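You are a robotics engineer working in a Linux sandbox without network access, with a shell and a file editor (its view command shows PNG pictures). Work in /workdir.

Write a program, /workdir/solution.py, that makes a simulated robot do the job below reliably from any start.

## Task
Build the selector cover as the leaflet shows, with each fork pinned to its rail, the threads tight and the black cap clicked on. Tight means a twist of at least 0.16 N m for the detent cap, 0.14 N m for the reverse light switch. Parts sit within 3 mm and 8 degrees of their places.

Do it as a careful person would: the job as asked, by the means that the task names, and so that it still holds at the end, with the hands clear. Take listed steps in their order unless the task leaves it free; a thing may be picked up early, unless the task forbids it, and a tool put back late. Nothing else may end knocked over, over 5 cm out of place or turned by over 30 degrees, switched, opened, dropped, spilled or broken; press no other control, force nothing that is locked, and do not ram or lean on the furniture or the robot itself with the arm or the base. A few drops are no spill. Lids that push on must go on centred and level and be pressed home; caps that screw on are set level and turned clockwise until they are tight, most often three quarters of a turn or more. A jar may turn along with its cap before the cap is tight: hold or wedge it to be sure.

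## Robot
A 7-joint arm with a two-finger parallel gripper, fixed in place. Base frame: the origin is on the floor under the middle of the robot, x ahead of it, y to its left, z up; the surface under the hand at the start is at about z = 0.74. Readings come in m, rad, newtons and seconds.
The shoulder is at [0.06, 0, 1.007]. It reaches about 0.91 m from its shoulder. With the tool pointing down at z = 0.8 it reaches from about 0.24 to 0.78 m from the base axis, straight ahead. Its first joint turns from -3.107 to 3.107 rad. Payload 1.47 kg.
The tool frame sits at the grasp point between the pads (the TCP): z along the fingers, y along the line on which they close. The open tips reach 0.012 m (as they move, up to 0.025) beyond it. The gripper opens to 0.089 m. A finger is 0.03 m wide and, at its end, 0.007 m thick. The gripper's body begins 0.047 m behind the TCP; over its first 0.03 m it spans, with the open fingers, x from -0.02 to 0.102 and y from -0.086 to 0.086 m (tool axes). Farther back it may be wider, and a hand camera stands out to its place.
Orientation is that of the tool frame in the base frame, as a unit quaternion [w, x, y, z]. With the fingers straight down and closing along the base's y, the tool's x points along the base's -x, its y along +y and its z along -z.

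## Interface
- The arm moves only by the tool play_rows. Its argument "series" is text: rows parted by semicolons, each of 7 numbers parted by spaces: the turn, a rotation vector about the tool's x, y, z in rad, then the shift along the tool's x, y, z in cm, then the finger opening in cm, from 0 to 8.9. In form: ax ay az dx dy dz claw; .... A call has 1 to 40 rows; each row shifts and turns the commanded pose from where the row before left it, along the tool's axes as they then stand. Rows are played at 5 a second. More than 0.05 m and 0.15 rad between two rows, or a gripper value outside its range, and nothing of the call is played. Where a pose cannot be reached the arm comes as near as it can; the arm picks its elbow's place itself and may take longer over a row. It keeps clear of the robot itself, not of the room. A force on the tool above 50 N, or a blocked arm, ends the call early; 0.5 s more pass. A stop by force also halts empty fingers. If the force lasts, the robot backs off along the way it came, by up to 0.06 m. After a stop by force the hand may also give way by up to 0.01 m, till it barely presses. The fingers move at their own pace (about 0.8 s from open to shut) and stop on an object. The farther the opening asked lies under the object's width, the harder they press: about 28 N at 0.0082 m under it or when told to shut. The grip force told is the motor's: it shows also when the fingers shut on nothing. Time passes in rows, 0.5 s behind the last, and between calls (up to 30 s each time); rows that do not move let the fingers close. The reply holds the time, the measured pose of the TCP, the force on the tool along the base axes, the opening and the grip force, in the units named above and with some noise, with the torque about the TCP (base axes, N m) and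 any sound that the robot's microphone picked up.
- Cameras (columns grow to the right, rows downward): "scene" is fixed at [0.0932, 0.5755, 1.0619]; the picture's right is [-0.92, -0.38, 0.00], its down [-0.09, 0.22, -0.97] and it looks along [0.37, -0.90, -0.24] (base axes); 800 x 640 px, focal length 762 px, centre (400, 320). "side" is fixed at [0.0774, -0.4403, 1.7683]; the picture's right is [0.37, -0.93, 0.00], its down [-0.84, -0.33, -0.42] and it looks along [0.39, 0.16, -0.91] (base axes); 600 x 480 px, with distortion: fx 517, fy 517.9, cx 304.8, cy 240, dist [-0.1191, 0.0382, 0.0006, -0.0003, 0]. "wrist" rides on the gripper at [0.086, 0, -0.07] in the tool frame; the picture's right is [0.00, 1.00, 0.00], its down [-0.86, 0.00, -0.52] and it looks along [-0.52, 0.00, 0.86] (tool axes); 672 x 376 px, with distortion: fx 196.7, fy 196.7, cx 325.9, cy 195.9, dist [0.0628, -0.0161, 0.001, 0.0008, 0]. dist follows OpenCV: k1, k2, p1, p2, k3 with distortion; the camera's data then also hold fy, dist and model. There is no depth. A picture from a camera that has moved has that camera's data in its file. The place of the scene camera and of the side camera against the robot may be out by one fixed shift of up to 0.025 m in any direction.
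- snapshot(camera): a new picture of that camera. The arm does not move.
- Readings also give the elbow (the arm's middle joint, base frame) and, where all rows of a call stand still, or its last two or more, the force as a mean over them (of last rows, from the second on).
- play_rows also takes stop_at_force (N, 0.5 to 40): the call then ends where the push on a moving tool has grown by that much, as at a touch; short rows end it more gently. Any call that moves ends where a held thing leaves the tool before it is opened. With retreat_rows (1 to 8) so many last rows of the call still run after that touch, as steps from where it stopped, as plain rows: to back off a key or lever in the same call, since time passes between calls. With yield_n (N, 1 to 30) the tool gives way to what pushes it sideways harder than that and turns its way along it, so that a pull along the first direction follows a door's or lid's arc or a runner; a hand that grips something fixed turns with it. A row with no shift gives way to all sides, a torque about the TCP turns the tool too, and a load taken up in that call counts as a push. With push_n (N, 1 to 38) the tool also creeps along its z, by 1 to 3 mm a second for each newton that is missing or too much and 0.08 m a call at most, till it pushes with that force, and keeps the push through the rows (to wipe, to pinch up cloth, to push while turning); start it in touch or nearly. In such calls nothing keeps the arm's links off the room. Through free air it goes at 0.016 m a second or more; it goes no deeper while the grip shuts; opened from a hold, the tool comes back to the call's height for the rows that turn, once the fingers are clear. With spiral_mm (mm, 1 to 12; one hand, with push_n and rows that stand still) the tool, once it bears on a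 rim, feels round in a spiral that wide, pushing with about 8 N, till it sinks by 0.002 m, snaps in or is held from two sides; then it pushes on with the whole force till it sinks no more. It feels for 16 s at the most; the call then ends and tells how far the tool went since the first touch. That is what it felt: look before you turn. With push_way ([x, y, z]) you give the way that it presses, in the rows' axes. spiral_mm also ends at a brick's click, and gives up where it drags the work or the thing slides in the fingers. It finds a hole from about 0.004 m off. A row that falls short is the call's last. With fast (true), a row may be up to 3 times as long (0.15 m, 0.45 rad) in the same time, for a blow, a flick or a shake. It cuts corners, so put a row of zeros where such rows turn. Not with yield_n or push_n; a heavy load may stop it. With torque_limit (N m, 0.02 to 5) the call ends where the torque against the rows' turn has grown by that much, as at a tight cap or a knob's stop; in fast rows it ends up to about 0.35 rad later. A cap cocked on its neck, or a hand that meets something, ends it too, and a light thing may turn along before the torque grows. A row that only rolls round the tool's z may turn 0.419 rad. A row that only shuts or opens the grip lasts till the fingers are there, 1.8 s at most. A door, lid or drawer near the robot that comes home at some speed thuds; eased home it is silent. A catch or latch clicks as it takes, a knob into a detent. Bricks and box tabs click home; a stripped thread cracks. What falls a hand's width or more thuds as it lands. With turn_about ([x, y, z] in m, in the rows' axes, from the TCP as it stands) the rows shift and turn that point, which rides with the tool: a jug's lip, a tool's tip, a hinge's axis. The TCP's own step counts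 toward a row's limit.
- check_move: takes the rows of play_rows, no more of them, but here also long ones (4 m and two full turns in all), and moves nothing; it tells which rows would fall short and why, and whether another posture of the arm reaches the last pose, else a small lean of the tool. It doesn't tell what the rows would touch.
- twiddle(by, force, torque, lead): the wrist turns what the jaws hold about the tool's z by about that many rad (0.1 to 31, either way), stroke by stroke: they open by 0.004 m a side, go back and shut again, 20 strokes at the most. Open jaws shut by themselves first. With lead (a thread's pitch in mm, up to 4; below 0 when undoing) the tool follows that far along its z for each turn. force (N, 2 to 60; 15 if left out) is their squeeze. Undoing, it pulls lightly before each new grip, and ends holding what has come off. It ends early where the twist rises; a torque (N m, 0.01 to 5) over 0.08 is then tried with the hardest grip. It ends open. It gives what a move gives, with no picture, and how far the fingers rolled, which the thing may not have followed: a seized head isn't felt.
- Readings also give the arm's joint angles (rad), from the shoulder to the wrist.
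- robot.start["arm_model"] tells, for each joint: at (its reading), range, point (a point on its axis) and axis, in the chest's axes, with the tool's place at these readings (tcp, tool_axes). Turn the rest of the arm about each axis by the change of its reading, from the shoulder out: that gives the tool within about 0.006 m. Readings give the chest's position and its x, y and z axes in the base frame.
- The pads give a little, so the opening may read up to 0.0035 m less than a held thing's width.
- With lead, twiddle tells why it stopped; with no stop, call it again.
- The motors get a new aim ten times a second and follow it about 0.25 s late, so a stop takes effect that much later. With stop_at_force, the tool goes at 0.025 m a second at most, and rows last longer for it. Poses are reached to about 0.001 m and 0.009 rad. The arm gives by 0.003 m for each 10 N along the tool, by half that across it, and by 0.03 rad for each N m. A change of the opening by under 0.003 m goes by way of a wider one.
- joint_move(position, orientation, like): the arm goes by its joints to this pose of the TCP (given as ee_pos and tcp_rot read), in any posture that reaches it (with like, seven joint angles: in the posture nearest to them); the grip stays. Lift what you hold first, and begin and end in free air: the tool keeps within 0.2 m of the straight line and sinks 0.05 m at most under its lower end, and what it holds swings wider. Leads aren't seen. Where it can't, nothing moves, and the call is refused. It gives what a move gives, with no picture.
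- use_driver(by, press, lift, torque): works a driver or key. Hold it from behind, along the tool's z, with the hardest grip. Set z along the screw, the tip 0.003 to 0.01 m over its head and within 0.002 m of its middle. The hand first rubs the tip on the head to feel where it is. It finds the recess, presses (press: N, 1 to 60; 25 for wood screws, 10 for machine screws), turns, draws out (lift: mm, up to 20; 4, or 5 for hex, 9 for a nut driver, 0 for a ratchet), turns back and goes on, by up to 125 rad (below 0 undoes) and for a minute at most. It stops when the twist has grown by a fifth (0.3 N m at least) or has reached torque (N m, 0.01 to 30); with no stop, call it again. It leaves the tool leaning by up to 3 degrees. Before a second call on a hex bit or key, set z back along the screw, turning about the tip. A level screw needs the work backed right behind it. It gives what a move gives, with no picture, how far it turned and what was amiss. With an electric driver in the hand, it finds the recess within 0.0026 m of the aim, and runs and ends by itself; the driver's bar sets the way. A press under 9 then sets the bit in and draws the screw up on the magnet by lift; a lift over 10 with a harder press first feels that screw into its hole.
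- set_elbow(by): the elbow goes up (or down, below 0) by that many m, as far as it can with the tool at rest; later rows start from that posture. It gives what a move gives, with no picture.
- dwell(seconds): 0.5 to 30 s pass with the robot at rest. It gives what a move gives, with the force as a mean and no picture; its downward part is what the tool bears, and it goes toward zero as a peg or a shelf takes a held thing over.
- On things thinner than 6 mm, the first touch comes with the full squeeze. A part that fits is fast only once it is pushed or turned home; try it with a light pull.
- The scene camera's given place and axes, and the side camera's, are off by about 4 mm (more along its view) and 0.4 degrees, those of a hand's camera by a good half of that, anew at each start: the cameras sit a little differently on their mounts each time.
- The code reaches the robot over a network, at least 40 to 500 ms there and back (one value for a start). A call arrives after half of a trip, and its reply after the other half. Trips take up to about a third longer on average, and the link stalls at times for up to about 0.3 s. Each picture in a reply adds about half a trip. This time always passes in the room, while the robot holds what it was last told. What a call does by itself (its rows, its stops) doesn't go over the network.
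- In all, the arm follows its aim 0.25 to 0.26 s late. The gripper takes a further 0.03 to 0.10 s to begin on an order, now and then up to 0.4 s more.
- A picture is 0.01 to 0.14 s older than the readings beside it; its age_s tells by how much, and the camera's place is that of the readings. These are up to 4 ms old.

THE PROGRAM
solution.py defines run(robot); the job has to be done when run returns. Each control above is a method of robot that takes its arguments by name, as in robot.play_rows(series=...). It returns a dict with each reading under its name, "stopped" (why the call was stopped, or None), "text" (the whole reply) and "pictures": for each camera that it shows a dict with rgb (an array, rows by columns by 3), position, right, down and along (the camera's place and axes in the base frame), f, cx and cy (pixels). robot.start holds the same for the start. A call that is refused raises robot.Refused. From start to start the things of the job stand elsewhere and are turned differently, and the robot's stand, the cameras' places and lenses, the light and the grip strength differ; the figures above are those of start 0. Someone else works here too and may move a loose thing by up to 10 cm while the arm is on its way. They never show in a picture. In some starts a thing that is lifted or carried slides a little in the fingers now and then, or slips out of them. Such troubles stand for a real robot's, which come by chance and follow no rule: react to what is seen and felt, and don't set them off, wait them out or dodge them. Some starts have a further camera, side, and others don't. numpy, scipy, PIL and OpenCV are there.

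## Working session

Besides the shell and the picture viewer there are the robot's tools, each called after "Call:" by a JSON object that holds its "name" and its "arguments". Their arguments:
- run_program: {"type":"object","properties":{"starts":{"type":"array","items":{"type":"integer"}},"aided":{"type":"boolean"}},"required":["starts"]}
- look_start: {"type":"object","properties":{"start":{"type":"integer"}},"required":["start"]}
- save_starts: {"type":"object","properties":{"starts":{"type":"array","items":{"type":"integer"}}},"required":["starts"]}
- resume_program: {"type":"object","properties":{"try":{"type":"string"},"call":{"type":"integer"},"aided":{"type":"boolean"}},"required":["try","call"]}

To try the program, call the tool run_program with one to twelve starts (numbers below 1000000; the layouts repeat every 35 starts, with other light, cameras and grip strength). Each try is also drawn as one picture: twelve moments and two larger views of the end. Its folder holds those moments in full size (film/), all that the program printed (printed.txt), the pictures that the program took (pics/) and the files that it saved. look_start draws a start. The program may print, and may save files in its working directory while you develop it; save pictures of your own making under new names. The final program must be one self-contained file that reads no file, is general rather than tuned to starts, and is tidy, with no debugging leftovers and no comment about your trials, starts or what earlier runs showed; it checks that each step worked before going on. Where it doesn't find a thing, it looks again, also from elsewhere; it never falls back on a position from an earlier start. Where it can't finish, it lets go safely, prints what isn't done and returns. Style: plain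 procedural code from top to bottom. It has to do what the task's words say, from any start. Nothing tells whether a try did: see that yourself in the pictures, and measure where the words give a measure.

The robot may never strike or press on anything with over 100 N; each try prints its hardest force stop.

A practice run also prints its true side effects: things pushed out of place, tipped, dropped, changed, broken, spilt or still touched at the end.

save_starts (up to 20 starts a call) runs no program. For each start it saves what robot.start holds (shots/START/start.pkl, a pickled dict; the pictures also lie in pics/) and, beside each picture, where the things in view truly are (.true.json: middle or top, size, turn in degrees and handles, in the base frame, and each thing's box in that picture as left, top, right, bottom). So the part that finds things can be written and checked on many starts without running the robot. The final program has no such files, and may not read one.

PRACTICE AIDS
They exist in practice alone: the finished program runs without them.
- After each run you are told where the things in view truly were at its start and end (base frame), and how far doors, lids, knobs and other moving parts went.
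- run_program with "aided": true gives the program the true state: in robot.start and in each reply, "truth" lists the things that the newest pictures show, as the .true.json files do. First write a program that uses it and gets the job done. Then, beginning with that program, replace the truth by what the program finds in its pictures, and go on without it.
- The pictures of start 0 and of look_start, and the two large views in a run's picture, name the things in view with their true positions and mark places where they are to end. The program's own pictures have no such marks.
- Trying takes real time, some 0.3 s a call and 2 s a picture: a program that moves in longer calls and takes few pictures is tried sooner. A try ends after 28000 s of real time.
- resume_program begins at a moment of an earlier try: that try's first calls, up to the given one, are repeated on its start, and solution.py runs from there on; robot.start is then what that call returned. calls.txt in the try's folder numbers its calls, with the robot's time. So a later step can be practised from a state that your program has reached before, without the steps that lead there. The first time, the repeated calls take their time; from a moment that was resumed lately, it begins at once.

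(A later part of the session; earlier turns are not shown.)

```bash
cd /workdir; cat src/e_finding.py
```

```text
# ---------------------------------------------------------------- finding things

WOOD, GREY, BLACK, GOLD, RED, BLUE, GREEN = range(7)
SHOWS_AS = {'grey': (0.4, 1, 0.6, 0, 0, 0.1, 0), 'steel': (0.6, 1, 0.6, 0.1, 0, 0.1, 0),
            'black': (0.1, 0.5, 1, 0, 0, 0.1, 0), 'gold': (0.3, 0.1, 0.2, 1, 0, 0, 0),
            'red': (0, 0, 0, 0, 1, 0, 0), 'navy': (0.1, 0.2, 0.3, 0, 0, 1, 0), 'green': (0, 0, 0.1, 0, 0, 0, 1)}
COUNTS = {'pin': 2, 'switch': 1, 'spring': 2, 'cap': 2, 'big fork': 1, 'interlock': 1,
          'rail': 2, 'small fork': 1, 'breather': 1, 'plunger': 2}
UNSURE = 101
CORNER, SIDE = np.array([-0.9, -1.0, 0]), 2000


def logs_of(view):
    return np.log(cv2.GaussianBlur(np.float32(view.rgb), (0, 0), 0.7) + 4)


def tones_of(view):
    """The tone of each pixel, with the wood of the bench as the measure of light and colour cast."""
    if not hasattr(view, 'tones'):
        logs = logs_of(view)
        warm, green, light = np.moveaxis(logs @ np.float32([[1, -0.5, 0.33], [0, 1, 0.33], [-1, -0.5, 0.33]]), -1, 0)
        wood, level = (abs(warm - 0.58) < 0.25) & (abs(green - 0.11) < 0.05) & (light > 4.4), 5.0
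        if wood.mean() > 0.05:
            warm, green, level = warm - np.median(warm[wood]) + 0.56, green - np.median(green[wood]) + 0.09, np.median(light[wood])
        tests = {GREEN: (green > 0.2) & (logs[..., 1] > logs[..., 0] + 0.2), RED: (green < -0.15) & (warm > 0.3),
                 BLUE: warm < -0.2, GOLD: green > 0.16, BLACK: light < level - 0.85, GREY: warm < 0.22}
        view.tones = np.uint8(np.select(list(tests.values()), list(tests), WOOD))
    return view.tones


def backdrop_of(cell, view):
    """What each pixel would show without the parts: 0 the bench, 1 a board's face, 2 something else."""
    backdrop, back = np.zeros_like(view.free), inverse(eye_of(cell, view))
    ground = apply(back @ cell.bench, np.stack(np.meshgrid(np.arange(-0.8, 0.8, 0.02), np.arange(-0.5, 0.001, 0.02), 0), -1))
    draw(view, backdrop, ground.reshape(-1, 3), 2)
    for thing in cell.boards + cell.large:
        for k, piece in enumerate(thing.shape.solids):
            draw(view, backdrop, apply(back @ thing.pose, piece.corners), 2)
            if k == 0 and 'board' in thing.name:
                draw(view, backdrop, apply(back @ thing.pose, piece.corners[piece.corners[:, 2] > 0]), 1)
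    return np.where(cv2.dilate(np.uint8((backdrop == 2) | (view.free == 0)), np.ones((5, 5))), 2, backdrop)


def cues_of(cell, view):
    """For each pixel: its tone, how far it stands out from the backdrop, and the direction of the edge there."""
    if not hasattr(view, 'cues'):
        logs, tones, backdrop = logs_of(view), tones_of(view), backdrop_of(cell, view)
        odd = np.full(tones.shape, UNSURE / 255)
        for surface, tone in enumerate((WOOD, GREY)):
            plain = np.dstack([logs, np.ones_like(logs[..., 0])]) * ((backdrop == surface) & (tones == tone))[..., None]
            plain = cv2.GaussianBlur(cv2.resize(plain, None, fx=1 / 8, fy=1 / 8, interpolation=cv2.INTER_AREA), (0, 0), 3)
            ground = cv2.resize(plain[..., :3] / (plain[..., 3:] + 1e-9), tones.shape[::-1])
            apart = np.linalg.norm(logs - ground, axis=2) + 0.2 * (tones != tone)
            odd = np.where(backdrop == surface, np.clip((apart - 0.2) / 0.3, 0, 1), odd)
        dx, dy = (cv2.Sobel(logs, cv2.CV_32F, *order) for order in ((1, 0), (0, 1)))
        doubled = np.stack([(dx * dx - dy * dy).sum(2), (2 * dx * dy).sum(2)], -1)
        doubled = cv2.GaussianBlur(doubled / (np.linalg.norm(doubled, axis=2, keepdims=True) + 0.4), (0, 0), 1.2)
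        doubled[backdrop == 2] *= 0.5
        view.cues = np.uint8(np.dstack([tones, 255 * odd, 127 + 127 * doubled]).round())
    return view.cues


def grid(step):
    """Points over the whole bench plane, rows along y and columns along x."""
    ticks = np.arange(step / 2, SIDE, step) * MM
    return CORNER + np.stack(np.broadcast_arrays(ticks, ticks[:, None], TABLE), -1)


def heights_of(things):
    """A map in cells of 1 mm of how high the things stand over the bench (mm)."""
    heights = np.zeros((SIDE, SIDE), np.uint16)
    pieces = [(apply(thing.pose, piece.corners) - CORNER - TABLE * Z) / MM for thing in things for piece in thing.shape.solids]
    for corners in sorted(pieces, key=lambda corners: corners[:, 2].max()):
        outline = cv2.convexHull(np.int32(8 * corners[:, :2] - 4))
        cv2.fillConvexPoly(heights, outline, max(1, round(corners[:, 2].max())), shift=3)
    return heights


def height_at(heights, points):
    """The map's height under the points, in the base frame."""
    return TABLE + MM * sample(heights, (points[..., :2] - CORNER[:2]) / MM - 0.5, False)


def widened(heights, by):
    return cv2.dilate(heights, cv2.getStructuringElement(cv2.MORPH_ELLIPSE, (2 * by + 1, 2 * by + 1)))


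def tone_plan(cell, views, things=()):
    """A plan of the bench in cells of 5 mm: for each tone, the share of the views that show it there."""
    points = grid(5).reshape(-1, 3) + 0.005 * Z
    votes = np.zeros((7, len(points)), np.float32)
    for view in views:
        far = np.linalg.norm(points - view.stated[:3, 3], axis=1)
        index = np.flatnonzero(far < 2 * (view.stated[2, 3] - TABLE))
        index = index[in_sight(cell, view, points[index], things)]
        tones = sample(tones_of(view), pixels_of(cell, view, points[index]), False)
        votes[tones, index] += far[index] ** -4
    return (votes / (votes.sum(0) + 1e-6)).reshape(7, SIDE // 5, SIDE // 5)


def likely_spots(plan, shape, depth, count):
    """Poses at which a large thing's tones, with wood around them, match the plan best.

    Only what lies before y = `depth` in the thing's own frame is compared.
    """
    outline = shape.corners[ConvexHull(shape.corners[:, :2]).vertices]
    ring = np.vstack([np.linspace(a, b, int(np.linalg.norm(b - a) / 0.005) + 1) + 0.012 * unit(np.cross(b - a, Z))
                      for a, b in zip(outline, np.roll(outline, -1, 0))])
    tops = {tone: shape.skin[(shape.skin[:, 1, 2] > 0.3) & (shape.paints == paint), 0] for tone, paint in ((GREY, 'grey'), (BLUE, 'blue'))}
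    probes = {tone: points[points[:, 1] < depth] for tone, points in {WOOD: ring, **tops}.items() if len(points)}
    bins, places, peaks = np.arange(-47.5, 48) * 0.005, grid(5), []
    for yaw in np.arange(0, 360, 5) * DEG:
        match = 0
        for tone, points in probes.items():
            x, y, _ = turn(yaw * Z) @ points.T
            match += cv2.filter2D(plan[tone], -1, np.histogram2d(y, x, bins)[0] / len(points))
        peak = (match == cv2.dilate(match, np.ones((15, 15)))) & (match > 0.7 * match.max())
        peaks += [(value / len(probes), pose(place, turn(yaw * Z))) for value, place in zip(match[peak], places[peak])]
    return distinct(peaks, count, 0.04, 0.3)


def distinct(rated, count, shift, angle):
    """The best of pairs of merit and pose, no two of them alike."""
    merits, poses, kept = np.array([merit for merit, _ in rated], float), np.array([T for _, T in rated]), []
    while len(kept) < count and np.isfinite(merits).any():
        merit, T = rated[merits.argmax()]
        kept.append((merit, T))
        near = np.linalg.norm(poses[:, :3, 3] - T[:3, 3], axis=1) < shift
        merits[near & (np.sum(poses[:, :3, :3] * T[:3, :3], (1, 2)) > 1 + 2 * np.cos(angle))] = -np.inf
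    return kept


def thing_at(cell, name, T):
    return Record(name=name, shape=cell.shapes[name], pose=T, placed=False, merit=0, misses=0, twist=0)


def middle_of(thing):
    return apply(thing.pose, thing.shape.middle)


def nearest_views(cell, views, point, count, things=()):
    clear = [view for view in views if in_sight(cell, view, point[None], things)[0]]
    return sorted(clear, key=lambda view: np.linalg.norm(view.stated[:3, 3] - point))[:count]


def find_fixture(cell, views, plan, name, count):
    """Finds the cover, a board or the leaflet; returns None where nothing fits."""
    found = []
    for match, T in likely_spots(plan, cell.shapes[name], 0.025 if name == 'leaflet' else 1, count):
        thing = thing_at(cell, name, T)
        support = fit(cell, nearest_views(cell, views, T[:3, 3], 4), thing, spread(10, 0, 3, 0), reaches=(8, 6, 4, 3, 2, 1.5))
        thing.merit = support * match
        if thing.merit > 0.25:
            found.append(thing)
    return max(found, key=lambda thing: thing.merit, default=None)


def best_views(cell, views, points, things, count=4):
    """For each view, the points of which it is one of the nearest clear views."""
    far = np.array([np.linalg.norm(points - view.stated[:3, 3], axis=1) for view in views], np.float32)
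    for view, row in zip(views, far):
        near = row < 0.5
        near[near] = in_sight(cell, view, points[near], things)
        row[~near] = np.inf
    return np.isfinite(far) & (far <= np.sort(far, 0)[:count][-1])


def odd_patches(cell, views, places, things):
    """Small groups of the places where something stands out, each with its views and the paints that show there."""
    odd, shows = np.zeros(len(places), bool), np.zeros((len(places), len(SHOWS_AS)))
    table = np.array(list(SHOWS_AS.values())).T
    for height in (0.006, 0.016, 0.028):
        points = places + height * Z
        chosen = best_views(cell, views, points, things)
        votes, paints = np.zeros(len(places)), np.zeros_like(shows)
        for view, index in zip(views, chosen):
            tone, seen = sample(cues_of(cell, view), pixels_of(cell, view, points[index]), False).T[:2]
            votes[index] += np.select([seen > UNSURE, seen < UNSURE], [1, -1.5])
            paints[index] += table[tone]
        odd |= votes > 1
        shows = np.maximum(shows, paints / np.maximum(chosen.sum(0), 1)[:, None])
    places, shows, patches = places[odd], shows[odd], []
    _, numbers, sizes = np.unique(places[:, :2] // 0.024, axis=0, return_inverse=True, return_counts=True)
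    for number in np.flatnonzero(sizes > 2):
        group = places[numbers == number]
        near = nearest_views(cell, views, group.mean(0) + 0.01 * Z, 3, things)
        if len(near) > 1:
            patches.append(Record(places=group, views=near, shows=dict(zip(SHOWS_AS, shows[numbers == number].max(0)))))
    return patches


def rests_of(name):
    """The ways in which a part may rest, as turns about its x and y and a lift: first the usual ones, then the others."""
    if name == 'rail':
        usual, others = [(-1, 0), (-1, 90), (-5, 0)], [(5, 0), (-5, 90), (5, 90), (0, 0, 6), (2, 0)]
    elif 'fork' in name:
        usual, others = [(0, 0)], [(20, 0), (-20, 0), (0, 20), (0, -20), (-80, 0), (90, 0), (125, 0), (0, 70), (0, -70), (0, 100), (0, -100)]
    else:
        usual, others = [(0, 0), (90, 0)], [(40, 0), (65, 0), (115, 0), (180, 0)]
    return [[pose(sum(lift) * MM * Z, turn(pitch * DEG * X) @ turn(roll * DEG * Y)) for pitch, roll, *lift in rests] for rests in (usual, others)]


def lookalikes(thing):
    """Other poses in which the part would fill nearly the same space."""
    turns = {'rail': [Y * np.pi / 2], 'cap': [X * np.pi], 'plunger': [X * np.pi],
             'breather': [X * np.pi, X * np.pi / 2, -X * np.pi / 2, Y * np.pi / 2, -Y * np.pi / 2]}.get(thing.name, [])
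    return [thing.pose @ turned(pose(), vector, thing.shape.middle) for vector in turns]


def cues_near(cell, view, pixels, moves):
    """The cues at each of the pixels, moved by each of the moves."""
    height, width = view.free.shape
    starts = np.int32(np.clip(pixels, 0, [width - 1, height - 1]).round() @ [1, width])
    packed = cues_of(cell, view).view(np.uint32).take(starts[..., None] + np.int32(moves.round() @ [1, width]), mode='clip')
    return packed[..., None].view(np.uint8)


def match(cell, views, shape, poses, shifts):
    """How well the views show a shape's paints, and its edges, for each pose moved by each small shift."""
    mixed = np.random.default_rng(0).permutation
    spots, index = mixed(len(shape.skin))[:30], mixed(len(shape.edges))[:450 if shape.smooth.mean() > 0.3 else 180]
    core = shape.skin[spots, 0] - 0.0015 * shape.skin[spots, 1]
    table = np.array([SHOWS_AS[paint] for paint in shape.paints[spots]], np.float32)
    place, stretch, *faces = shape.edges[index].transpose(1, 0, 2)
    middle = apply(poses.mean(0), shape.middle)
    paints, edges, outline = 0, 0, 5
    for view in views:
        seen = inverse(eye_of(cell, view)) @ poses
        moves = pixels_of(cell, view, middle + shifts) - pixels_of(cell, view, middle)
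        inner, starts, ends = (points @ seen[:, :3, :3].transpose(0, 2, 1) + seen[:, None, :3, 3] for points in (core, place, place + stretch))
        cues = cues_near(cell, view, project(view, inner), moves)
        paints += np.mean(table[np.arange(len(core))[:, None], cues[..., 0]] * (cues[..., 1] + np.float32(85)), 1) / 340
        one, other = (inverse(seen)[:, :3, 3] @ normal.T > np.sum(place * normal, 1) for normal in faces)
        k, e = np.nonzero(np.where(shape.smooth[index], one != other, one | other))
        here, ahead = project(view, starts[k, e]), project(view, ends[k, e])
        (u, v), length = unit(ahead - here).T, sample(view.free, here, False) * np.minimum(np.linalg.norm(ahead - here, axis=1), 3)
        cues = cues_near(cell, view, here, moves)
        for channel, weight in ((2, v * v - u * u), (3, -2 * u * v)):
            sums = sparse.csr_array((np.float32(weight * length / 127), (k, np.arange(len(k)))), (len(poses), len(k)))
            edges += sums @ (cues[..., channel] - np.float32(127))
        outline += np.bincount(k, length, len(poses))[:, None]
    return paints / len(views), edges / outline


def best_matches(cell, views, shape, poses, shifts, count):
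    paints, edges = match(cell, views, shape, poses, shifts)
    merit = np.sqrt(paints) * edges
    return [(merit[k].max(), shifted(poses[k], shifts[merit[k].argmax()])) for k in np.argsort(-merit.max(1))[:count]]


def mark_of(cell, name):
    """The paint by which a part is best told, and a spot that has it."""
    shape = cell.shapes[name]
    paint, spot = {'rail': ('black', (0, -12, 0)), 'pin': ('red', (0, 0, 29)), 'switch': ('green', (0, 0, 27))}.get(
        name, (shape.paints[0], (0, 0, 12) if 'fork' in name else shape.middle / MM))
    return paint, np.array(spot) * MM


def likely_poses(cell, name, rests, patches):
    """Tries a part's rests, turned every way, on each patch; returns the best poses with their merit."""
    shape, rated, (paint, spot) = cell.shapes[name], [], mark_of(cell, name)
    for rest in rests:
        corners = (shape.corners - spot) @ rest[:3, :3].T
        upright = name in round_pieces() and abs(rest[2, 2]) > 0.999
        count = (12 if name == 'switch' else 1) if upright else int(np.clip(2 * np.pi * abs(corners[:, :2]).max() / 0.005, 16, 110))
        axes = turn(np.outer(np.arange(count) * 2 * np.pi / count, Z)) @ rest[:3, :3]
        poses = pose(rest[:3, 3] - axes @ spot - corners[:, 2].min() * Z, axes)
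        for patch in patches:
            if patch.shows[paint] > (0.55 if paint == 'black' else 0.45):
                middle = patch.places.mean(0)
                rated += best_matches(cell, patch.views, shape, shifted(poses, middle), patch.places - middle, 4)
    return rated


def jiggled(cell, views, shape, T):
    """The best of small shifts and turns of a pose, with its merit."""
    shifts, turns = np.random.default_rng(0).normal(0, 0.0018, (2, 40, 3)) * (np.arange(40) > 0)[:, None]
    return best_matches(cell, views, shape, T @ pose(shape.middle, turn(1.5 * turns / shape.radius)) @ pose(-shape.middle), shifts, 1)[0]


def weigh(cell, views, thing, others, play):
    """Fits a part to its nearest views and rates it; `merit` is 0.45 or more where it is right."""
    near = nearest_views(cell, views, middle_of(thing), 4, others)
    thing.merit = thing.evidence = 0
    support = fit(cell, near, thing, play, others, reaches=(4, 3, 2, 1.5)) if len(near) > 1 else 0
    if support:
        thing.merit = support * np.sqrt(match(cell, near, thing.shape, thing.pose[None], np.zeros((1, 3)))[0].item())
        thing.evidence = (support - 0.3) * thing.outline / len(near)
    return thing.merit


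def best_twin(cell, views, thing, others, play):
    """Weighs a part, and returns it or the lookalike of it that the views bear out better."""
    if weigh(cell, views, thing, others, play) < 0.3:
        return thing
    twins = [Record(**vars(thing) | {'pose': T}) for T in lookalikes(thing)]
    twins = [twin for twin in twins if weigh(cell, views, twin, others, play) > 0.8 * thing.merit]
    return max([thing] + twins, key=lambda twin: twin.evidence)


def overlap(one, other):
    """Whether a good share of the smaller of two things lies within the other, or hard by it."""
    small, large = sorted((one, other), key=lambda thing: thing.shape.radius)
    points = apply(inverse(large.pose) @ small.pose, small.shape.skin[::5, 0])
    return np.mean(depth_in(large.shape, points).max(1) > -0.001) > 0.3


def fits_of(cell, views, name, rests, patches, others):
    """Fits a part to the likeliest poses that other things leave free."""
    shape, rated = cell.shapes[name], []
    for _, T in distinct(likely_poses(cell, name, rests, patches), 24, 0.01, 0.5):
        near = nearest_views(cell, views, apply(T, shape.middle), 3, others)
        if near and not any(overlap(thing_at(cell, name, T), other) for other in others):
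            rated.append(jiggled(cell, near, shape, T))
    return [best_twin(cell, views, thing_at(cell, name, T), others, spread(3, 12)) for _, T in distinct(rated, 5, 0.008, 0.5)]


def find_parts(cell, views, places, wanted, others):
    """Finds as many of the wanted parts (a list of names) on the places as it can; also returns the patches left over."""
    wanted, found, fits = list(wanted), [], []
    patches = odd_patches(cell, views, places[height_at(widened(heights_of(others), 2), places) <= places[:, 2]], others)
    for stage, least in ((0, 0.5), (1, 0.5), (None, 0.36)):
        for name in [name for name in COUNTS if name in wanted]:
            if stage is not None:
                fits += fits_of(cell, views, name, rests_of(name)[stage], patches, others + found)
            for thing in sorted(fits, key=lambda thing: -thing.merit):
                if thing.name == name and name in wanted and thing.merit > least and not any(overlap(thing, other) for other in found):
                    wanted.remove(name)
                    found.append(thing)
            taken = widened(heights_of(found), 6)
            patches = [patch for patch in patches if np.mean(height_at(taken, patch.places) > TABLE) < 0.8]
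    return found, patches


def find_bench(cell, views):
    """The bench's frame: on its front edge between the boards, with y toward the back."""
    frame = pose(np.mean([board.pose[:3, 3] for board in cell.boards], 0), cell.boards[0].pose[:3, :3])
    depths = np.arange(-0.3, -0.13, 0.002)
    points = apply(frame, np.stack(np.meshgrid(np.arange(-0.4, 0.4, 0.01), depths, 0), -1)[:, :, 0])
    steps = 0
    for view in views:
        pixels = pixels_of(cell, view, points)
        free = sample(view.free, pixels, False)
        steps += np.sum(np.diff(np.log(sample(view.rgb, pixels)[..., 0] + 4.0), axis=0) * free[1:] * free[:-1], 1)
    return frame @ pose((depths[steps.argmax()] + 0.001) * Y)


def map_bench(cell, views):
    """Where parts may lie (points on the bench and the boards), and a height map of the bulky things beside them."""
    covered = height_at(widened(heights_of(cell.boards + cell.large), 3), grid(5)) > TABLE
    bulky = (tone_plan(cell, views)[WOOD] < 0.1) & ~covered & (apply(inverse(cell.bench), grid(5))[..., 1] > 0.08)
    bulky = cv2.morphologyEx(np.uint8(bulky), cv2.MORPH_OPEN, cv2.getStructuringElement(cv2.MORPH_ELLIPSE, (21, 21)))
    clutter = cv2.resize(np.uint16(bulky) * 70, (SIDE, SIDE), interpolation=cv2.INTER_NEAREST)
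    places = grid(3).reshape(-1, 3)
    along, depth, _ = apply(inverse(cell.bench), places).T
    places = places[(abs(along) < 0.65) & (depth > -0.004) & (depth < 0.58) & (height_at(widened(clutter, 12), places) == TABLE)]
    over, near = (height_at(widened(heights_of(cell.boards), by), places) > TABLE for by in (0, 12))
    return np.vstack([places[~over], places[near] + 0.01 * Z]), clutter
```

```bash
cd /workdir; cat src/f_arm.py src/g_moving.py src/h_looking.py
```

```text
# ---------------------------------------------------------------- the arm

SHOULDER = np.array([0.06, 0, 1.007])
DOWN = np.diag([1.0, -1, -1])
WIDE = 0.089


def tool_of(reply):
    w, x, y, z = reply['tcp_rot']
    return pose(reply['ee_pos'], Rotation.from_quat([x, y, z, w]).as_matrix())


def stance_of(T):
    """A tool pose as the arm sees it: azimuth, radius, height, lean (two numbers) and spin."""
    offset = T[..., :3, 3] - SHOULDER
    azimuth = bearing(offset)
    R = turn(-azimuth[..., None] * Z) @ T[..., :3, :3]
    hinge = np.cross(-Z, R[..., 2])
    lean = unit(hinge) * np.arctan2(np.linalg.norm(hinge, axis=-1), -R[..., 2, 2])[..., None]
    spin = bearing((turn(-lean) @ R)[..., 0])
    return np.stack([azimuth, np.hypot(offset[..., 0], offset[..., 1]), T[..., 2, 3], lean[..., 0], lean[..., 1], spin], -1)


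def pose_at(stance):
    azimuth, radius, height, side, pitch, spin = np.moveaxis(np.asarray(stance, float), -1, 0)[..., None]
    place = SHOULDER * [1, 1, 0] + radius * heading(azimuth[..., 0]) + height * Z
    return pose(place, turn(azimuth * Z) @ turn(side * X + pitch * Y) @ turn(spin * Z) @ DOWN)


def chain(model, joints):
    """Tool poses, joint places and joint axes for rows of joint angles."""
    T = pose(np.tile(SHOULDER * Z, (len(joints), 1)))
    places, axes = [], []
    for angles, at, point, axis in zip(joints.T, model['at'], np.array(model['point']), unit(model['axis'])):
        places.append(T[:, :3, :3] @ point + T[:, :3, 3])
        axes.append(T[:, :3, :3] @ axis)
        R = turn((angles - at)[:, None] * axis)
        T = T @ pose(point - R @ point, R)
    tool = pose(model['tcp'], axes_from(model['tool_axes'][2], np.array(model['tool_axes'][0])))
    return T @ tool, np.stack(places, 1), np.stack(axes, 1)


def postures(model, targets):
    """Elbow-up joint angles for tool poses, the joints' places, and the room left to the arm's limits (rad)."""
    stance = stance_of(targets)
    joints = np.tile([0, 0.3, 0, 1.7, 0, 1.0, 0], (len(targets), 1))
    joints[:, 0], joints[:, 6] = stance[:, 0], -stance[:, 5]
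    for _ in range(14):
        tools, places, axes = chain(model, joints)
        miss = np.hstack([targets[:, :3, 3] - tools[:, :3, 3],
                          0.25 * turn_of(targets[:, :3, :3] @ tools[:, :3, :3].transpose(0, 2, 1))])
        J = np.concatenate([np.cross(axes, tools[:, None, :3, 3] - places), 0.25 * axes], 2)
        step = (J @ np.linalg.solve(J.transpose(0, 2, 1) @ J + 1e-5 * np.eye(6), miss[..., None]))[..., 0]
        joints += step / np.maximum(1, abs(step).max(1, keepdims=True) / 0.25)
    joints[:, 6] = wrap(joints[:, 6])
    low, high = np.array(model['range']).T
    room = np.minimum(np.minimum(joints - low, high - joints).min(1) - 0.1, joints[:, 3] - 0.55)
    return joints, places, np.where(np.linalg.norm(miss, axis=1) < 0.001, room, -1)


def unwound(stance, last_joint):
    """The stance with its spin counted the way that the arm's last joint gets there."""
    return stance + np.eye(6)[5] * 2 * np.pi * np.round((-last_joint - stance[5]) / (2 * np.pi))


def spaced(pose_of, step, twist=0.14):
    """Poses along a path (a function of 0 to 1) that are close enough to be rows."""
    count = 1
    while True:
        poses = [pose_of(f) for f in np.linspace(0, 1, count + 1)]
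        excess = (np.array([gap_between(a, b) for a, b in zip(poses, poses[1:])]) / [step, twist]).max()
        if excess <= 1:
            return poses[1:]
        count = max(count + 1, int(count * excess))


def line(A, B, step=0.02):
    swing = turn_of(B[:3, :3] @ A[:3, :3].T)
    return spaced(lambda f: pose(A[:3, 3] + f * (B[:3, 3] - A[:3, 3]), turn(f * swing) @ A[:3, :3]), step)


def rows_of(start, poses, opening):
    steps = [inverse(a) @ b for a, b in zip([start] + poses, poses)]
    return '; '.join(' '.join('%.6f' % v for v in (*turn_of(D[:3, :3]), *D[:3, 3] * 100, opening * 100)) for D in steps)


def note(cell, reply, aim=None):
    """Keeps a reply; without an aim, the tool's measured pose is the one that rows go on from."""
    cell.reply, cell.tool = reply, tool_of(reply)
    cell.aim, cell.in_step = (cell.tool, False) if aim is None else (aim, cell.in_step)
    cell.clicks += any(word in line for line in reply['text'].splitlines() if 'heard' in line for word in ('snap', 'click'))
    if cell.held and 'left the tool' in reply['text']:
        raise Setback(f'the {cell.held.name} slipped out of the fingers')


def play(cell, poses, **options):
    """Plays tool poses; returns why they were cut short, or None."""
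    for first in range(0, len(poses), 40):
        batch = poses[first:first + 40]
        reply = cell.robot.play_rows(series=rows_of(cell.aim, batch, cell.claw), **options)
        stop = reply['stopped'] or ('out of reach' if 'out of reach' in reply['text'] else None)
        note(cell, reply, None if stop or 'push_n' in options or 'yield_n' in options else batch[-1])
        if stop:
            return stop
    return None


def move(cell, poses, **options):
    stop = play(cell, poses, **options)
    if stop:
        raise Setback(f'a move was cut short: {stop}')


def set_claw(cell, opening):
    cell.claw = float(np.clip(opening, 0, WIDE))
    play(cell, [cell.aim] * 2)


def straighten(cell):
    """In free air, after a touch or a drift of the elbow: gives the arm a known aim and its usual posture."""
    joints = postures(cell.model, cell.tool[None])[0][0]
    if not cell.in_step or abs(cell.reply['joint angles'][2] - joints[2]) > 0.35:
        aim = cell.tool
        joints[6] += 2 * np.pi * round((cell.reply['joint angles'][6] - joints[6]) / (2 * np.pi))
        try:
            reply = cell.robot.joint_move(position=aim[:3, 3].tolist(), like=joints.tolist(),
                                          orientation=np.roll(Rotation.from_matrix(aim[:3, :3]).as_quat(), 1).tolist())
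        except cell.robot.Refused:
            return
        cell.in_step = True
        note(cell, reply, aim)


def settle(cell, T):
    """Takes up what is left between the tool and a pose that it was sent to."""
    for _ in range(3):
        miss, swing = T[:3, 3] - cell.tool[:3, 3], turn_of(T[:3, :3] @ cell.tool[:3, :3].T)
        if np.linalg.norm(miss * [1, 1, 0.5]) < 0.0005 and np.linalg.norm(swing) < 0.3 * DEG:
            return
        move(cell, line(cell.aim, nudged(cell.aim, 0.8 * np.concatenate([miss, swing]), cell.aim[:3, 3])))


# ---------------------------------------------------------------- moving clear of things

@cache
def hand_points(opening_mm):
    """Points over the fingers, over their links, and over the body with the camera."""
    pieces = hand_pieces(opening_mm * MM)
    shapes = shape_of(pieces[:4], 3.5), shape_of(pieces[4:6], 6), shape_of(pieces[6:], 9)
    return [np.vstack([shape.corners, shape.edges[:, 0], shape.skin[:, 0]]) for shape in shapes]


def chart_of(cell, parts):
    """Height maps of the fixtures and the given parts, widened by 1, 3 and 8 mm."""
    fine = widened(np.maximum(cell.clutter, heights_of(cell.boards + cell.large + parts)), 1)
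    near = widened(fine, 2)
    return Record(fine=fine, near=near, wide=widened(widened(near, 2), 3))


def rise(heights, poses, points):
    """How far each pose has to rise for points that ride on it to clear a height map."""
    needs = np.zeros(len(poses))
    for first in range(0, len(poses), 200):
        chunk = np.float32(poses[first:first + 200])
        places = np.float32(points) @ chunk[:, :3, :3].transpose(0, 2, 1) + chunk[:, None, :3, 3]
        needs[first:first + 200] = (height_at(heights, places) - places[..., 2]).max(1)
    return needs


def arm_room(cell, chart, poses):
    """The room that each pose leaves to the joints' limits; below 0 where the arm cannot take it or would hit something."""
    _, places, room = postures(cell.model, poses)
    ends = places[:, 3], places[:, 5], places[:, 6], poses[:, :3, 3] - 0.12 * poses[:, :3, 2]
    middles = np.concatenate([np.linspace(a, b, count, axis=1) for a, b, count in zip(ends, ends[1:], (12, 5, 3))], 1)
    around = np.vstack([0.055 * heading(np.arange(8) * np.pi / 4) - 0.025 * Z, -0.055 * Z])
    points = middles[:, :, None] + around
    return np.where((points[..., 2] > height_at(chart.wide, points)).all((1, 2)), room, -1)


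def headroom(cell, chart, poses):
    """How far each pose has to rise for the hand and its load to travel, also over parts that are not known."""
    if not hasattr(chart, 'travel'):
        chart.travel = np.maximum(cv2.dilate(chart.wide, np.ones((13, 13))) + 10, 60)
    openings = {round(cell.reply['grip_width'] / MM), round(cell.claw / MM)}
    points = [group[::3] for opening in openings for group in hand_points(opening)]
    if cell.held:
        points.append(apply(cell.held.in_hand, cell.held.shape.edges[::5, 0]))
    return rise(chart.travel, poses, np.vstack(points))


def aloft(cell, chart, T):
    return shifted(T, max(0, headroom(cell, chart, T[None])[0]) * Z)


def route(cell, chart, goal):
    """Poses from the aim to a goal: up, around the robot as low as is clear, and down."""
    start = unwound(stance_of(aloft(cell, chart, cell.aim)), cell.reply['joint angles'][6])
    end = unwound(stance_of(goal), postures(cell.model, goal[None])[0][0, 6])
    ways = []
    for radius in (None, 0.6, 0.48, 0.36):
        stops = np.array([start, end] if radius is None else [start, start, end, end])
        stops[1:-1, 1] = np.minimum(stops[1:-1, 1], radius or 0)
        stops[1:-1, 2] = stops[:, 2].max()
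        stances = np.vstack([np.linspace(a, b, 2 + int(np.max(abs(b - a) * [32, 50, 50, 8, 8, 6]))) for a, b in zip(stops, stops[1:])])
        lift = max(0, headroom(cell, chart, pose_at(stances)).max() - 0.002)
        room = arm_room(cell, chart, shifted(pose_at(stances), lift * Z))
        if room.min() > min(-0.08, max(room[0], -0.5) - 0.01):
            ways.append((3 * lift + abs(np.diff(stops[:, 1])).sum(), stops + lift * np.eye(6)[2]))
            if lift < 0.04:
                break
    if not ways:
        raise Setback('there is no clear way for the arm')
    stops = min(ways, key=lambda way: way[0])[1]
    legs = [line(cell.aim, pose_at(stops[0]), 0.03)]
    legs += [spaced(lambda f: pose_at(a + f * (b - a)), 0.045) for a, b in zip(stops, stops[1:])]
    return sum(legs, []) + line(pose_at(stops[-1]), goal, 0.03)


def travel(cell, chart, T):
    """Takes the tool to a pose, or as low over it as it can travel."""
    if not cell.in_step:
        move(cell, line(cell.aim, aloft(cell, chart, cell.aim), 0.02))
    straighten(cell)
    move(cell, route(cell, chart, aloft(cell, chart, T)))


# ---------------------------------------------------------------- looking

def look(cell):
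    return view_of(cell.robot.snapshot(camera='wrist')['pictures']['wrist'], cell.reply['grip_width'])


def views_from(cell, chart, poses):
    views = []
    for T in poses:
        try:
            travel(cell, chart, T)
        except Setback:
            if cell.held:
                raise
        views.append(look(cell))
    return views


def screens(cell):
    """The things that may hide a part from the camera."""
    return cell.large + [part for part in cell.parts if part.placed]


def close_views(cell, point, count=3, least=0.12, spun=False):
    """Views of a point from nearby and from several sides; `spun` also has the camera turned between them."""
    cell.claw = cell.claw if cell.held else WIDE
    chart, azimuth = chart_of(cell, cell.parts), bearing(point - SHOULDER)
    rays = unit([(u, v, 1) for u, v in ((-0.6, -0.45), (0.6, -0.45), (0, -0.65), (-0.6, 0), (0.6, 0), (0, 0.1))]) @ CAMERA[:3, :3].T
    axes = np.array([turn((azimuth + spin) * Z) @ turn(-tilt * Y) @ DOWN for spin in np.arange(-5, 6) * 0.52 for tilt in (0, 0.25, 0.55)])
    ways, eyes = (axes @ rays.T).transpose(0, 2, 1), axes @ CAMERA[:3, 3]
    distances = least + np.array([0, 0.02, 0.04, 0.07, 0.1, 0.14, 0.19])[:, None, None, None]
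    poses = pose(point - distances * ways - eyes[:, None], axes[:, None]).reshape(len(distances), -1, 4, 4)
    clear = headroom(cell, chart, poses.reshape(-1, 4, 4)).reshape(len(distances), -1) < 0
    nearest, index = clear.argmax(0)[clear.any(0)], np.flatnonzero(clear.any(0))
    poses, ways, cost = poses[nearest, index], ways.reshape(-1, 3)[index], 12 * distances.ravel()[nearest]
    cost += np.where(arm_room(cell, chart, poses) > 0, 0, np.inf) + 3 * (ways[:, 2] > -0.7)
    for thing in cell.large:
        back = inverse(thing.pose)
        cost += [9 * hidden_by(thing.shape, apply(back, point[None]), apply(back @ T, CAMERA[:3, 3]))[0] for T in poses]
    spins, last, chosen = stance_of(poses)[:, 5], stance_of(cell.aim)[5], []
    while len(chosen) < count and np.isfinite(cost).any():
        k = np.argmin(cost + 0.3 * abs(spins - last))
        chosen.append(k)
        last = spins[k]
        cost += 3 * np.exp(-np.sum((ways - ways[k]) ** 2, 1) / 0.25) + spun * 4 * np.exp(-wrap(spins - last) ** 2)
    chosen.sort(key=lambda k: spins[k])
    backward = chosen and 2 * stance_of(cell.aim)[5] > spins[chosen[0]] + spins[chosen[-1]]
    return views_from(cell, chart, poses[chosen[::-1] if backward else chosen])


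def home_in(cell, views, thing, others=()):
    """Fits a flat-standing thing whose pose may be out by a centimetre."""
    tries = [thing_at(cell, thing.name, shifted(thing.pose, by)) for by in [0 * X, *0.007 * heading(np.arange(6) * np.pi / 3)]]
    supports = [fit(cell, views[:3], guess, spread(5, 0, 2, 0), others, reaches=(8, 6, 4, 3)) for guess in tries]
    thing.pose = tries[np.argmax(supports)].pose


def ring_views(cell, azimuths):
    """Views from over the height of the leaflet."""
    return views_from(cell, chart_of(cell, []), [pose_at([azimuth, 0.44, 1.09, 0, -0.55, 0]) for azimuth in azimuths])


def find_fixtures(cell):
    """Finds the cover, the leaflet, the boards and the bench, and sets the camera's seat on the hand right."""
    move(cell, line(cell.aim, shifted(cell.aim, max(0, 1.09 - cell.aim[2, 3]) * Z)))
    first, views = stance_of(cell.aim)[0], []
    for azimuth in first + np.array([0, -0.6, 0.6, 1.2, -1.2, -1.8, 1.8]):
        views += ring_views(cell, [wrap(azimuth)])
        cover = find_fixture(cell, views, tone_plan(cell, views), 'cover', 4)
        if cover:
            break
    else:
        raise Setback('the cover is not in sight')
    ring = bearing(cover.pose[:3, 3] - SHOULDER) + np.linspace(-1.1, 1.1, 5)
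    ring = [a for a in ring if min(abs(a - stance_of(view.tool)[0]) for view in views) > 0.2]
    views += ring_views(cell, ring[::1 if azimuth < np.mean(ring) else -1])
    plan = tone_plan(cell, views)
    cover, leaflet, *boards = (find_fixture(cell, views, plan, name, count)
                               for name, count in (('cover', 4), ('leaflet', 4), ('left board', 8), ('right board', 8)))
    if not (cover and leaflet and all(boards)):
        raise Setback('the cover, the leaflet and the parts boards are not all in sight')
    cell.cover, cell.large, cell.boards, cover.lost = cover, [cover, leaflet], boards, False
    near = close_views(cell, apply(cover.pose, 0.04 * Z), 5, spun=True)
    mount_play = np.diag(np.square([0.002, 0.002, 0.005, 0.005, 0.005, 0.005]))
    home_in(cell, near, cover)
    if fit(cell, near + views[-2:], cover, spread(5, 0, 2, 0), reaches=(8, 6, 4, 3, 2, 1.5, 1.5), mount_play=mount_play) < 0.55:
        cell.mount = np.eye(4)
        raise Setback('the cover does not match its close views')
    for thing in [leaflet] + boards:
        fit(cell, nearest_views(cell, views + near, thing.pose[:3, 3], 5), thing, spread(3, 0, 1, 0))
    cell.bench = find_bench(cell, views)
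    cell.places, cell.clutter = map_bench(cell, views)


def missing(cell):
    have = [part.name for part in cell.parts]
    return [name for name, count in COUNTS.items() for _ in range(count - have.count(name))]


def survey(cell, phase=0.0):
    """Sweeps the bench in arcs and finds the loose parts afresh."""
    chart, middle, poses = chart_of(cell, cell.parts), bearing(cell.cover.pose[:3, 3] - SHOULDER), []
    spots = cell.places[::40][height_at(chart.wide, cell.places[::40]) < TABLE + 0.06]
    for arc, (radius, pitch) in enumerate(((0.35, 0), (0.46, 0.25), (0.6, 0.45), (0.74, 0.55))):
        azimuths = middle + (np.arange(-12, 13) + phase) * 0.17 / radius
        tools = pose_at([(azimuth, radius, TABLE, 0, -pitch, 0) for azimuth in azimuths if abs(azimuth - middle) < 1.45])
        tools[:, :2, 3] -= (tools[:, :3, :3] @ CAMERA[:3, 3])[:, :2]
        tools[:, 2, 3] += np.maximum(headroom(cell, chart, tools), 0.1)
        useful = np.sum(np.linalg.norm((tools[:, None, :3, 3] - spots)[..., :2], axis=2) < 0.12, 1) > 15
        poses += list(tools[useful & (tools[:, 2, 3] < TABLE + 0.2) & (arm_room(cell, chart, tools) > 0)][::(-1) ** arc])
    views = views_from(cell, chart, poses)
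    cell.parts, cell.leads = [part for part in cell.parts if part.placed], []
    find_loose(cell, views, cell.places)


def find_loose(cell, views, places):
    """Adds the missing parts that the views show on the places, and keeps what else stands out as leads."""
    found, patches = find_parts(cell, views, places, missing(cell), cell.large + cell.parts)
    cell.parts += found
    leads = [Record(point=patch.places.mean(0), shows=patch.shows) for patch in sorted(patches, key=lambda patch: -len(patch.places))]
    cell.leads = leads + [lead for lead in cell.leads if np.linalg.norm(places - lead.point, axis=1).min() > 0.01]


def forget(cell, part):
    cell.parts = [other for other in cell.parts if other is not part]


def refresh(cell, views, point, radius):
    """Brings what is known of the loose parts around a point up to date."""
    for part in [part for part in cell.parts if not part.placed and np.linalg.norm(middle_of(part) - point) < radius]:
        others = cell.large + [other for other in cell.parts if other is not part]
        if len(nearest_views(cell, views, middle_of(part), 2, others)) > 1:
            forget(cell, part)
            part = best_twin(cell, views, part, others, spread(2, 6))
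            if part.merit > 0.4:
                cell.parts.append(part)
    if missing(cell):
        find_loose(cell, views, cell.places[np.linalg.norm((cell.places - point)[:, :2], axis=1) < radius])


def loose(cell, name):
    return sorted((part for part in cell.parts if part.name == name and not part.placed), key=lambda part: part.misses - part.merit)


def closely_seen(cell, name, point):
    """The loose part of this kind that close views show at or near a point, or None."""
    for least, radius in ((0.12, 0.07), (0.22, 0.14)):
        refresh(cell, close_views(cell, point, 3, least), point, radius)
        near = [(np.linalg.norm(middle_of(part) - point), k) for k, part in enumerate(loose(cell, name))]
        if near and min(near)[0] < radius:
            return loose(cell, name)[min(near)[1]] if least == 0.12 and min(near)[0] < 0.04 else None
    return None


def locate(cell, name):
    """A loose part of this kind, just seen from close by; looks further afield as long as there is none."""
    paint, followed, surveys = mark_of(cell, name)[0], 0, 0
    for _ in range(16):
        leads = [lead for lead in cell.leads if lead.shows[paint] > 0.45]
        if loose(cell, name):
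            part = closely_seen(cell, name, middle_of(loose(cell, name)[0]))
            if part:
                return part
        elif leads and followed < 4:
            followed += 1
            refresh(cell, close_views(cell, leads[0].point + 0.01 * Z), leads[0].point, 0.07)
            cell.leads = [lead for lead in cell.leads if np.linalg.norm(lead.point - leads[0].point) > 0.04]
        elif surveys < 2:
            followed, surveys = 0, surveys + 1
            survey(cell, surveys * 0.4)
    raise Setback(f'no {name} is in sight')


def track_cover(cell, views):
    """Follows the cover, and the parts in it, if it has shifted; a setback if the views do not show it where they should."""
    cover = thing_at(cell, 'cover', cell.cover.pose)
    others = cell.parts + [cell.held] * bool(cell.held)
    if sum(in_sight(cell, view, apply(cover.pose, cover.shape.edges[::9, 0]), []).mean() for view in views) < 0.3:
        return
    if fit(cell, views, cover, spread(1.5, 0, 1, 0), others, reaches=(4, 3, 2, 1.5)) < 0.55:
        home_in(cell, views, cover, others)
        cell.cover.lost = fit(cell, views, cover, spread(3, 0, 2, 0), others, reaches=(4, 3, 2, 1.5)) < 0.5
        if cell.cover.lost:
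            raise Setback('the cover is not where it was')
    move_cover(cell, cover.pose)
    cell.cover.lost = False


def move_cover(cell, T):
    for part in cell.parts:
        if part.placed:
            part.pose = T @ inverse(cell.cover.pose) @ part.pose
    cell.cover.pose = T


def refind_cover(cell):
    """Finds the cover again after it has been moved."""
    views = close_views(cell, cell.cover.pose[:3, 3], 3, 0.3)
    cover = find_fixture(cell, views, tone_plan(cell, views), 'cover', 6)
    if cover:
        move_cover(cell, cover.pose)
    track_cover(cell, close_views(cell, apply(cell.cover.pose, 0.04 * Z), 3, 0.16))
```

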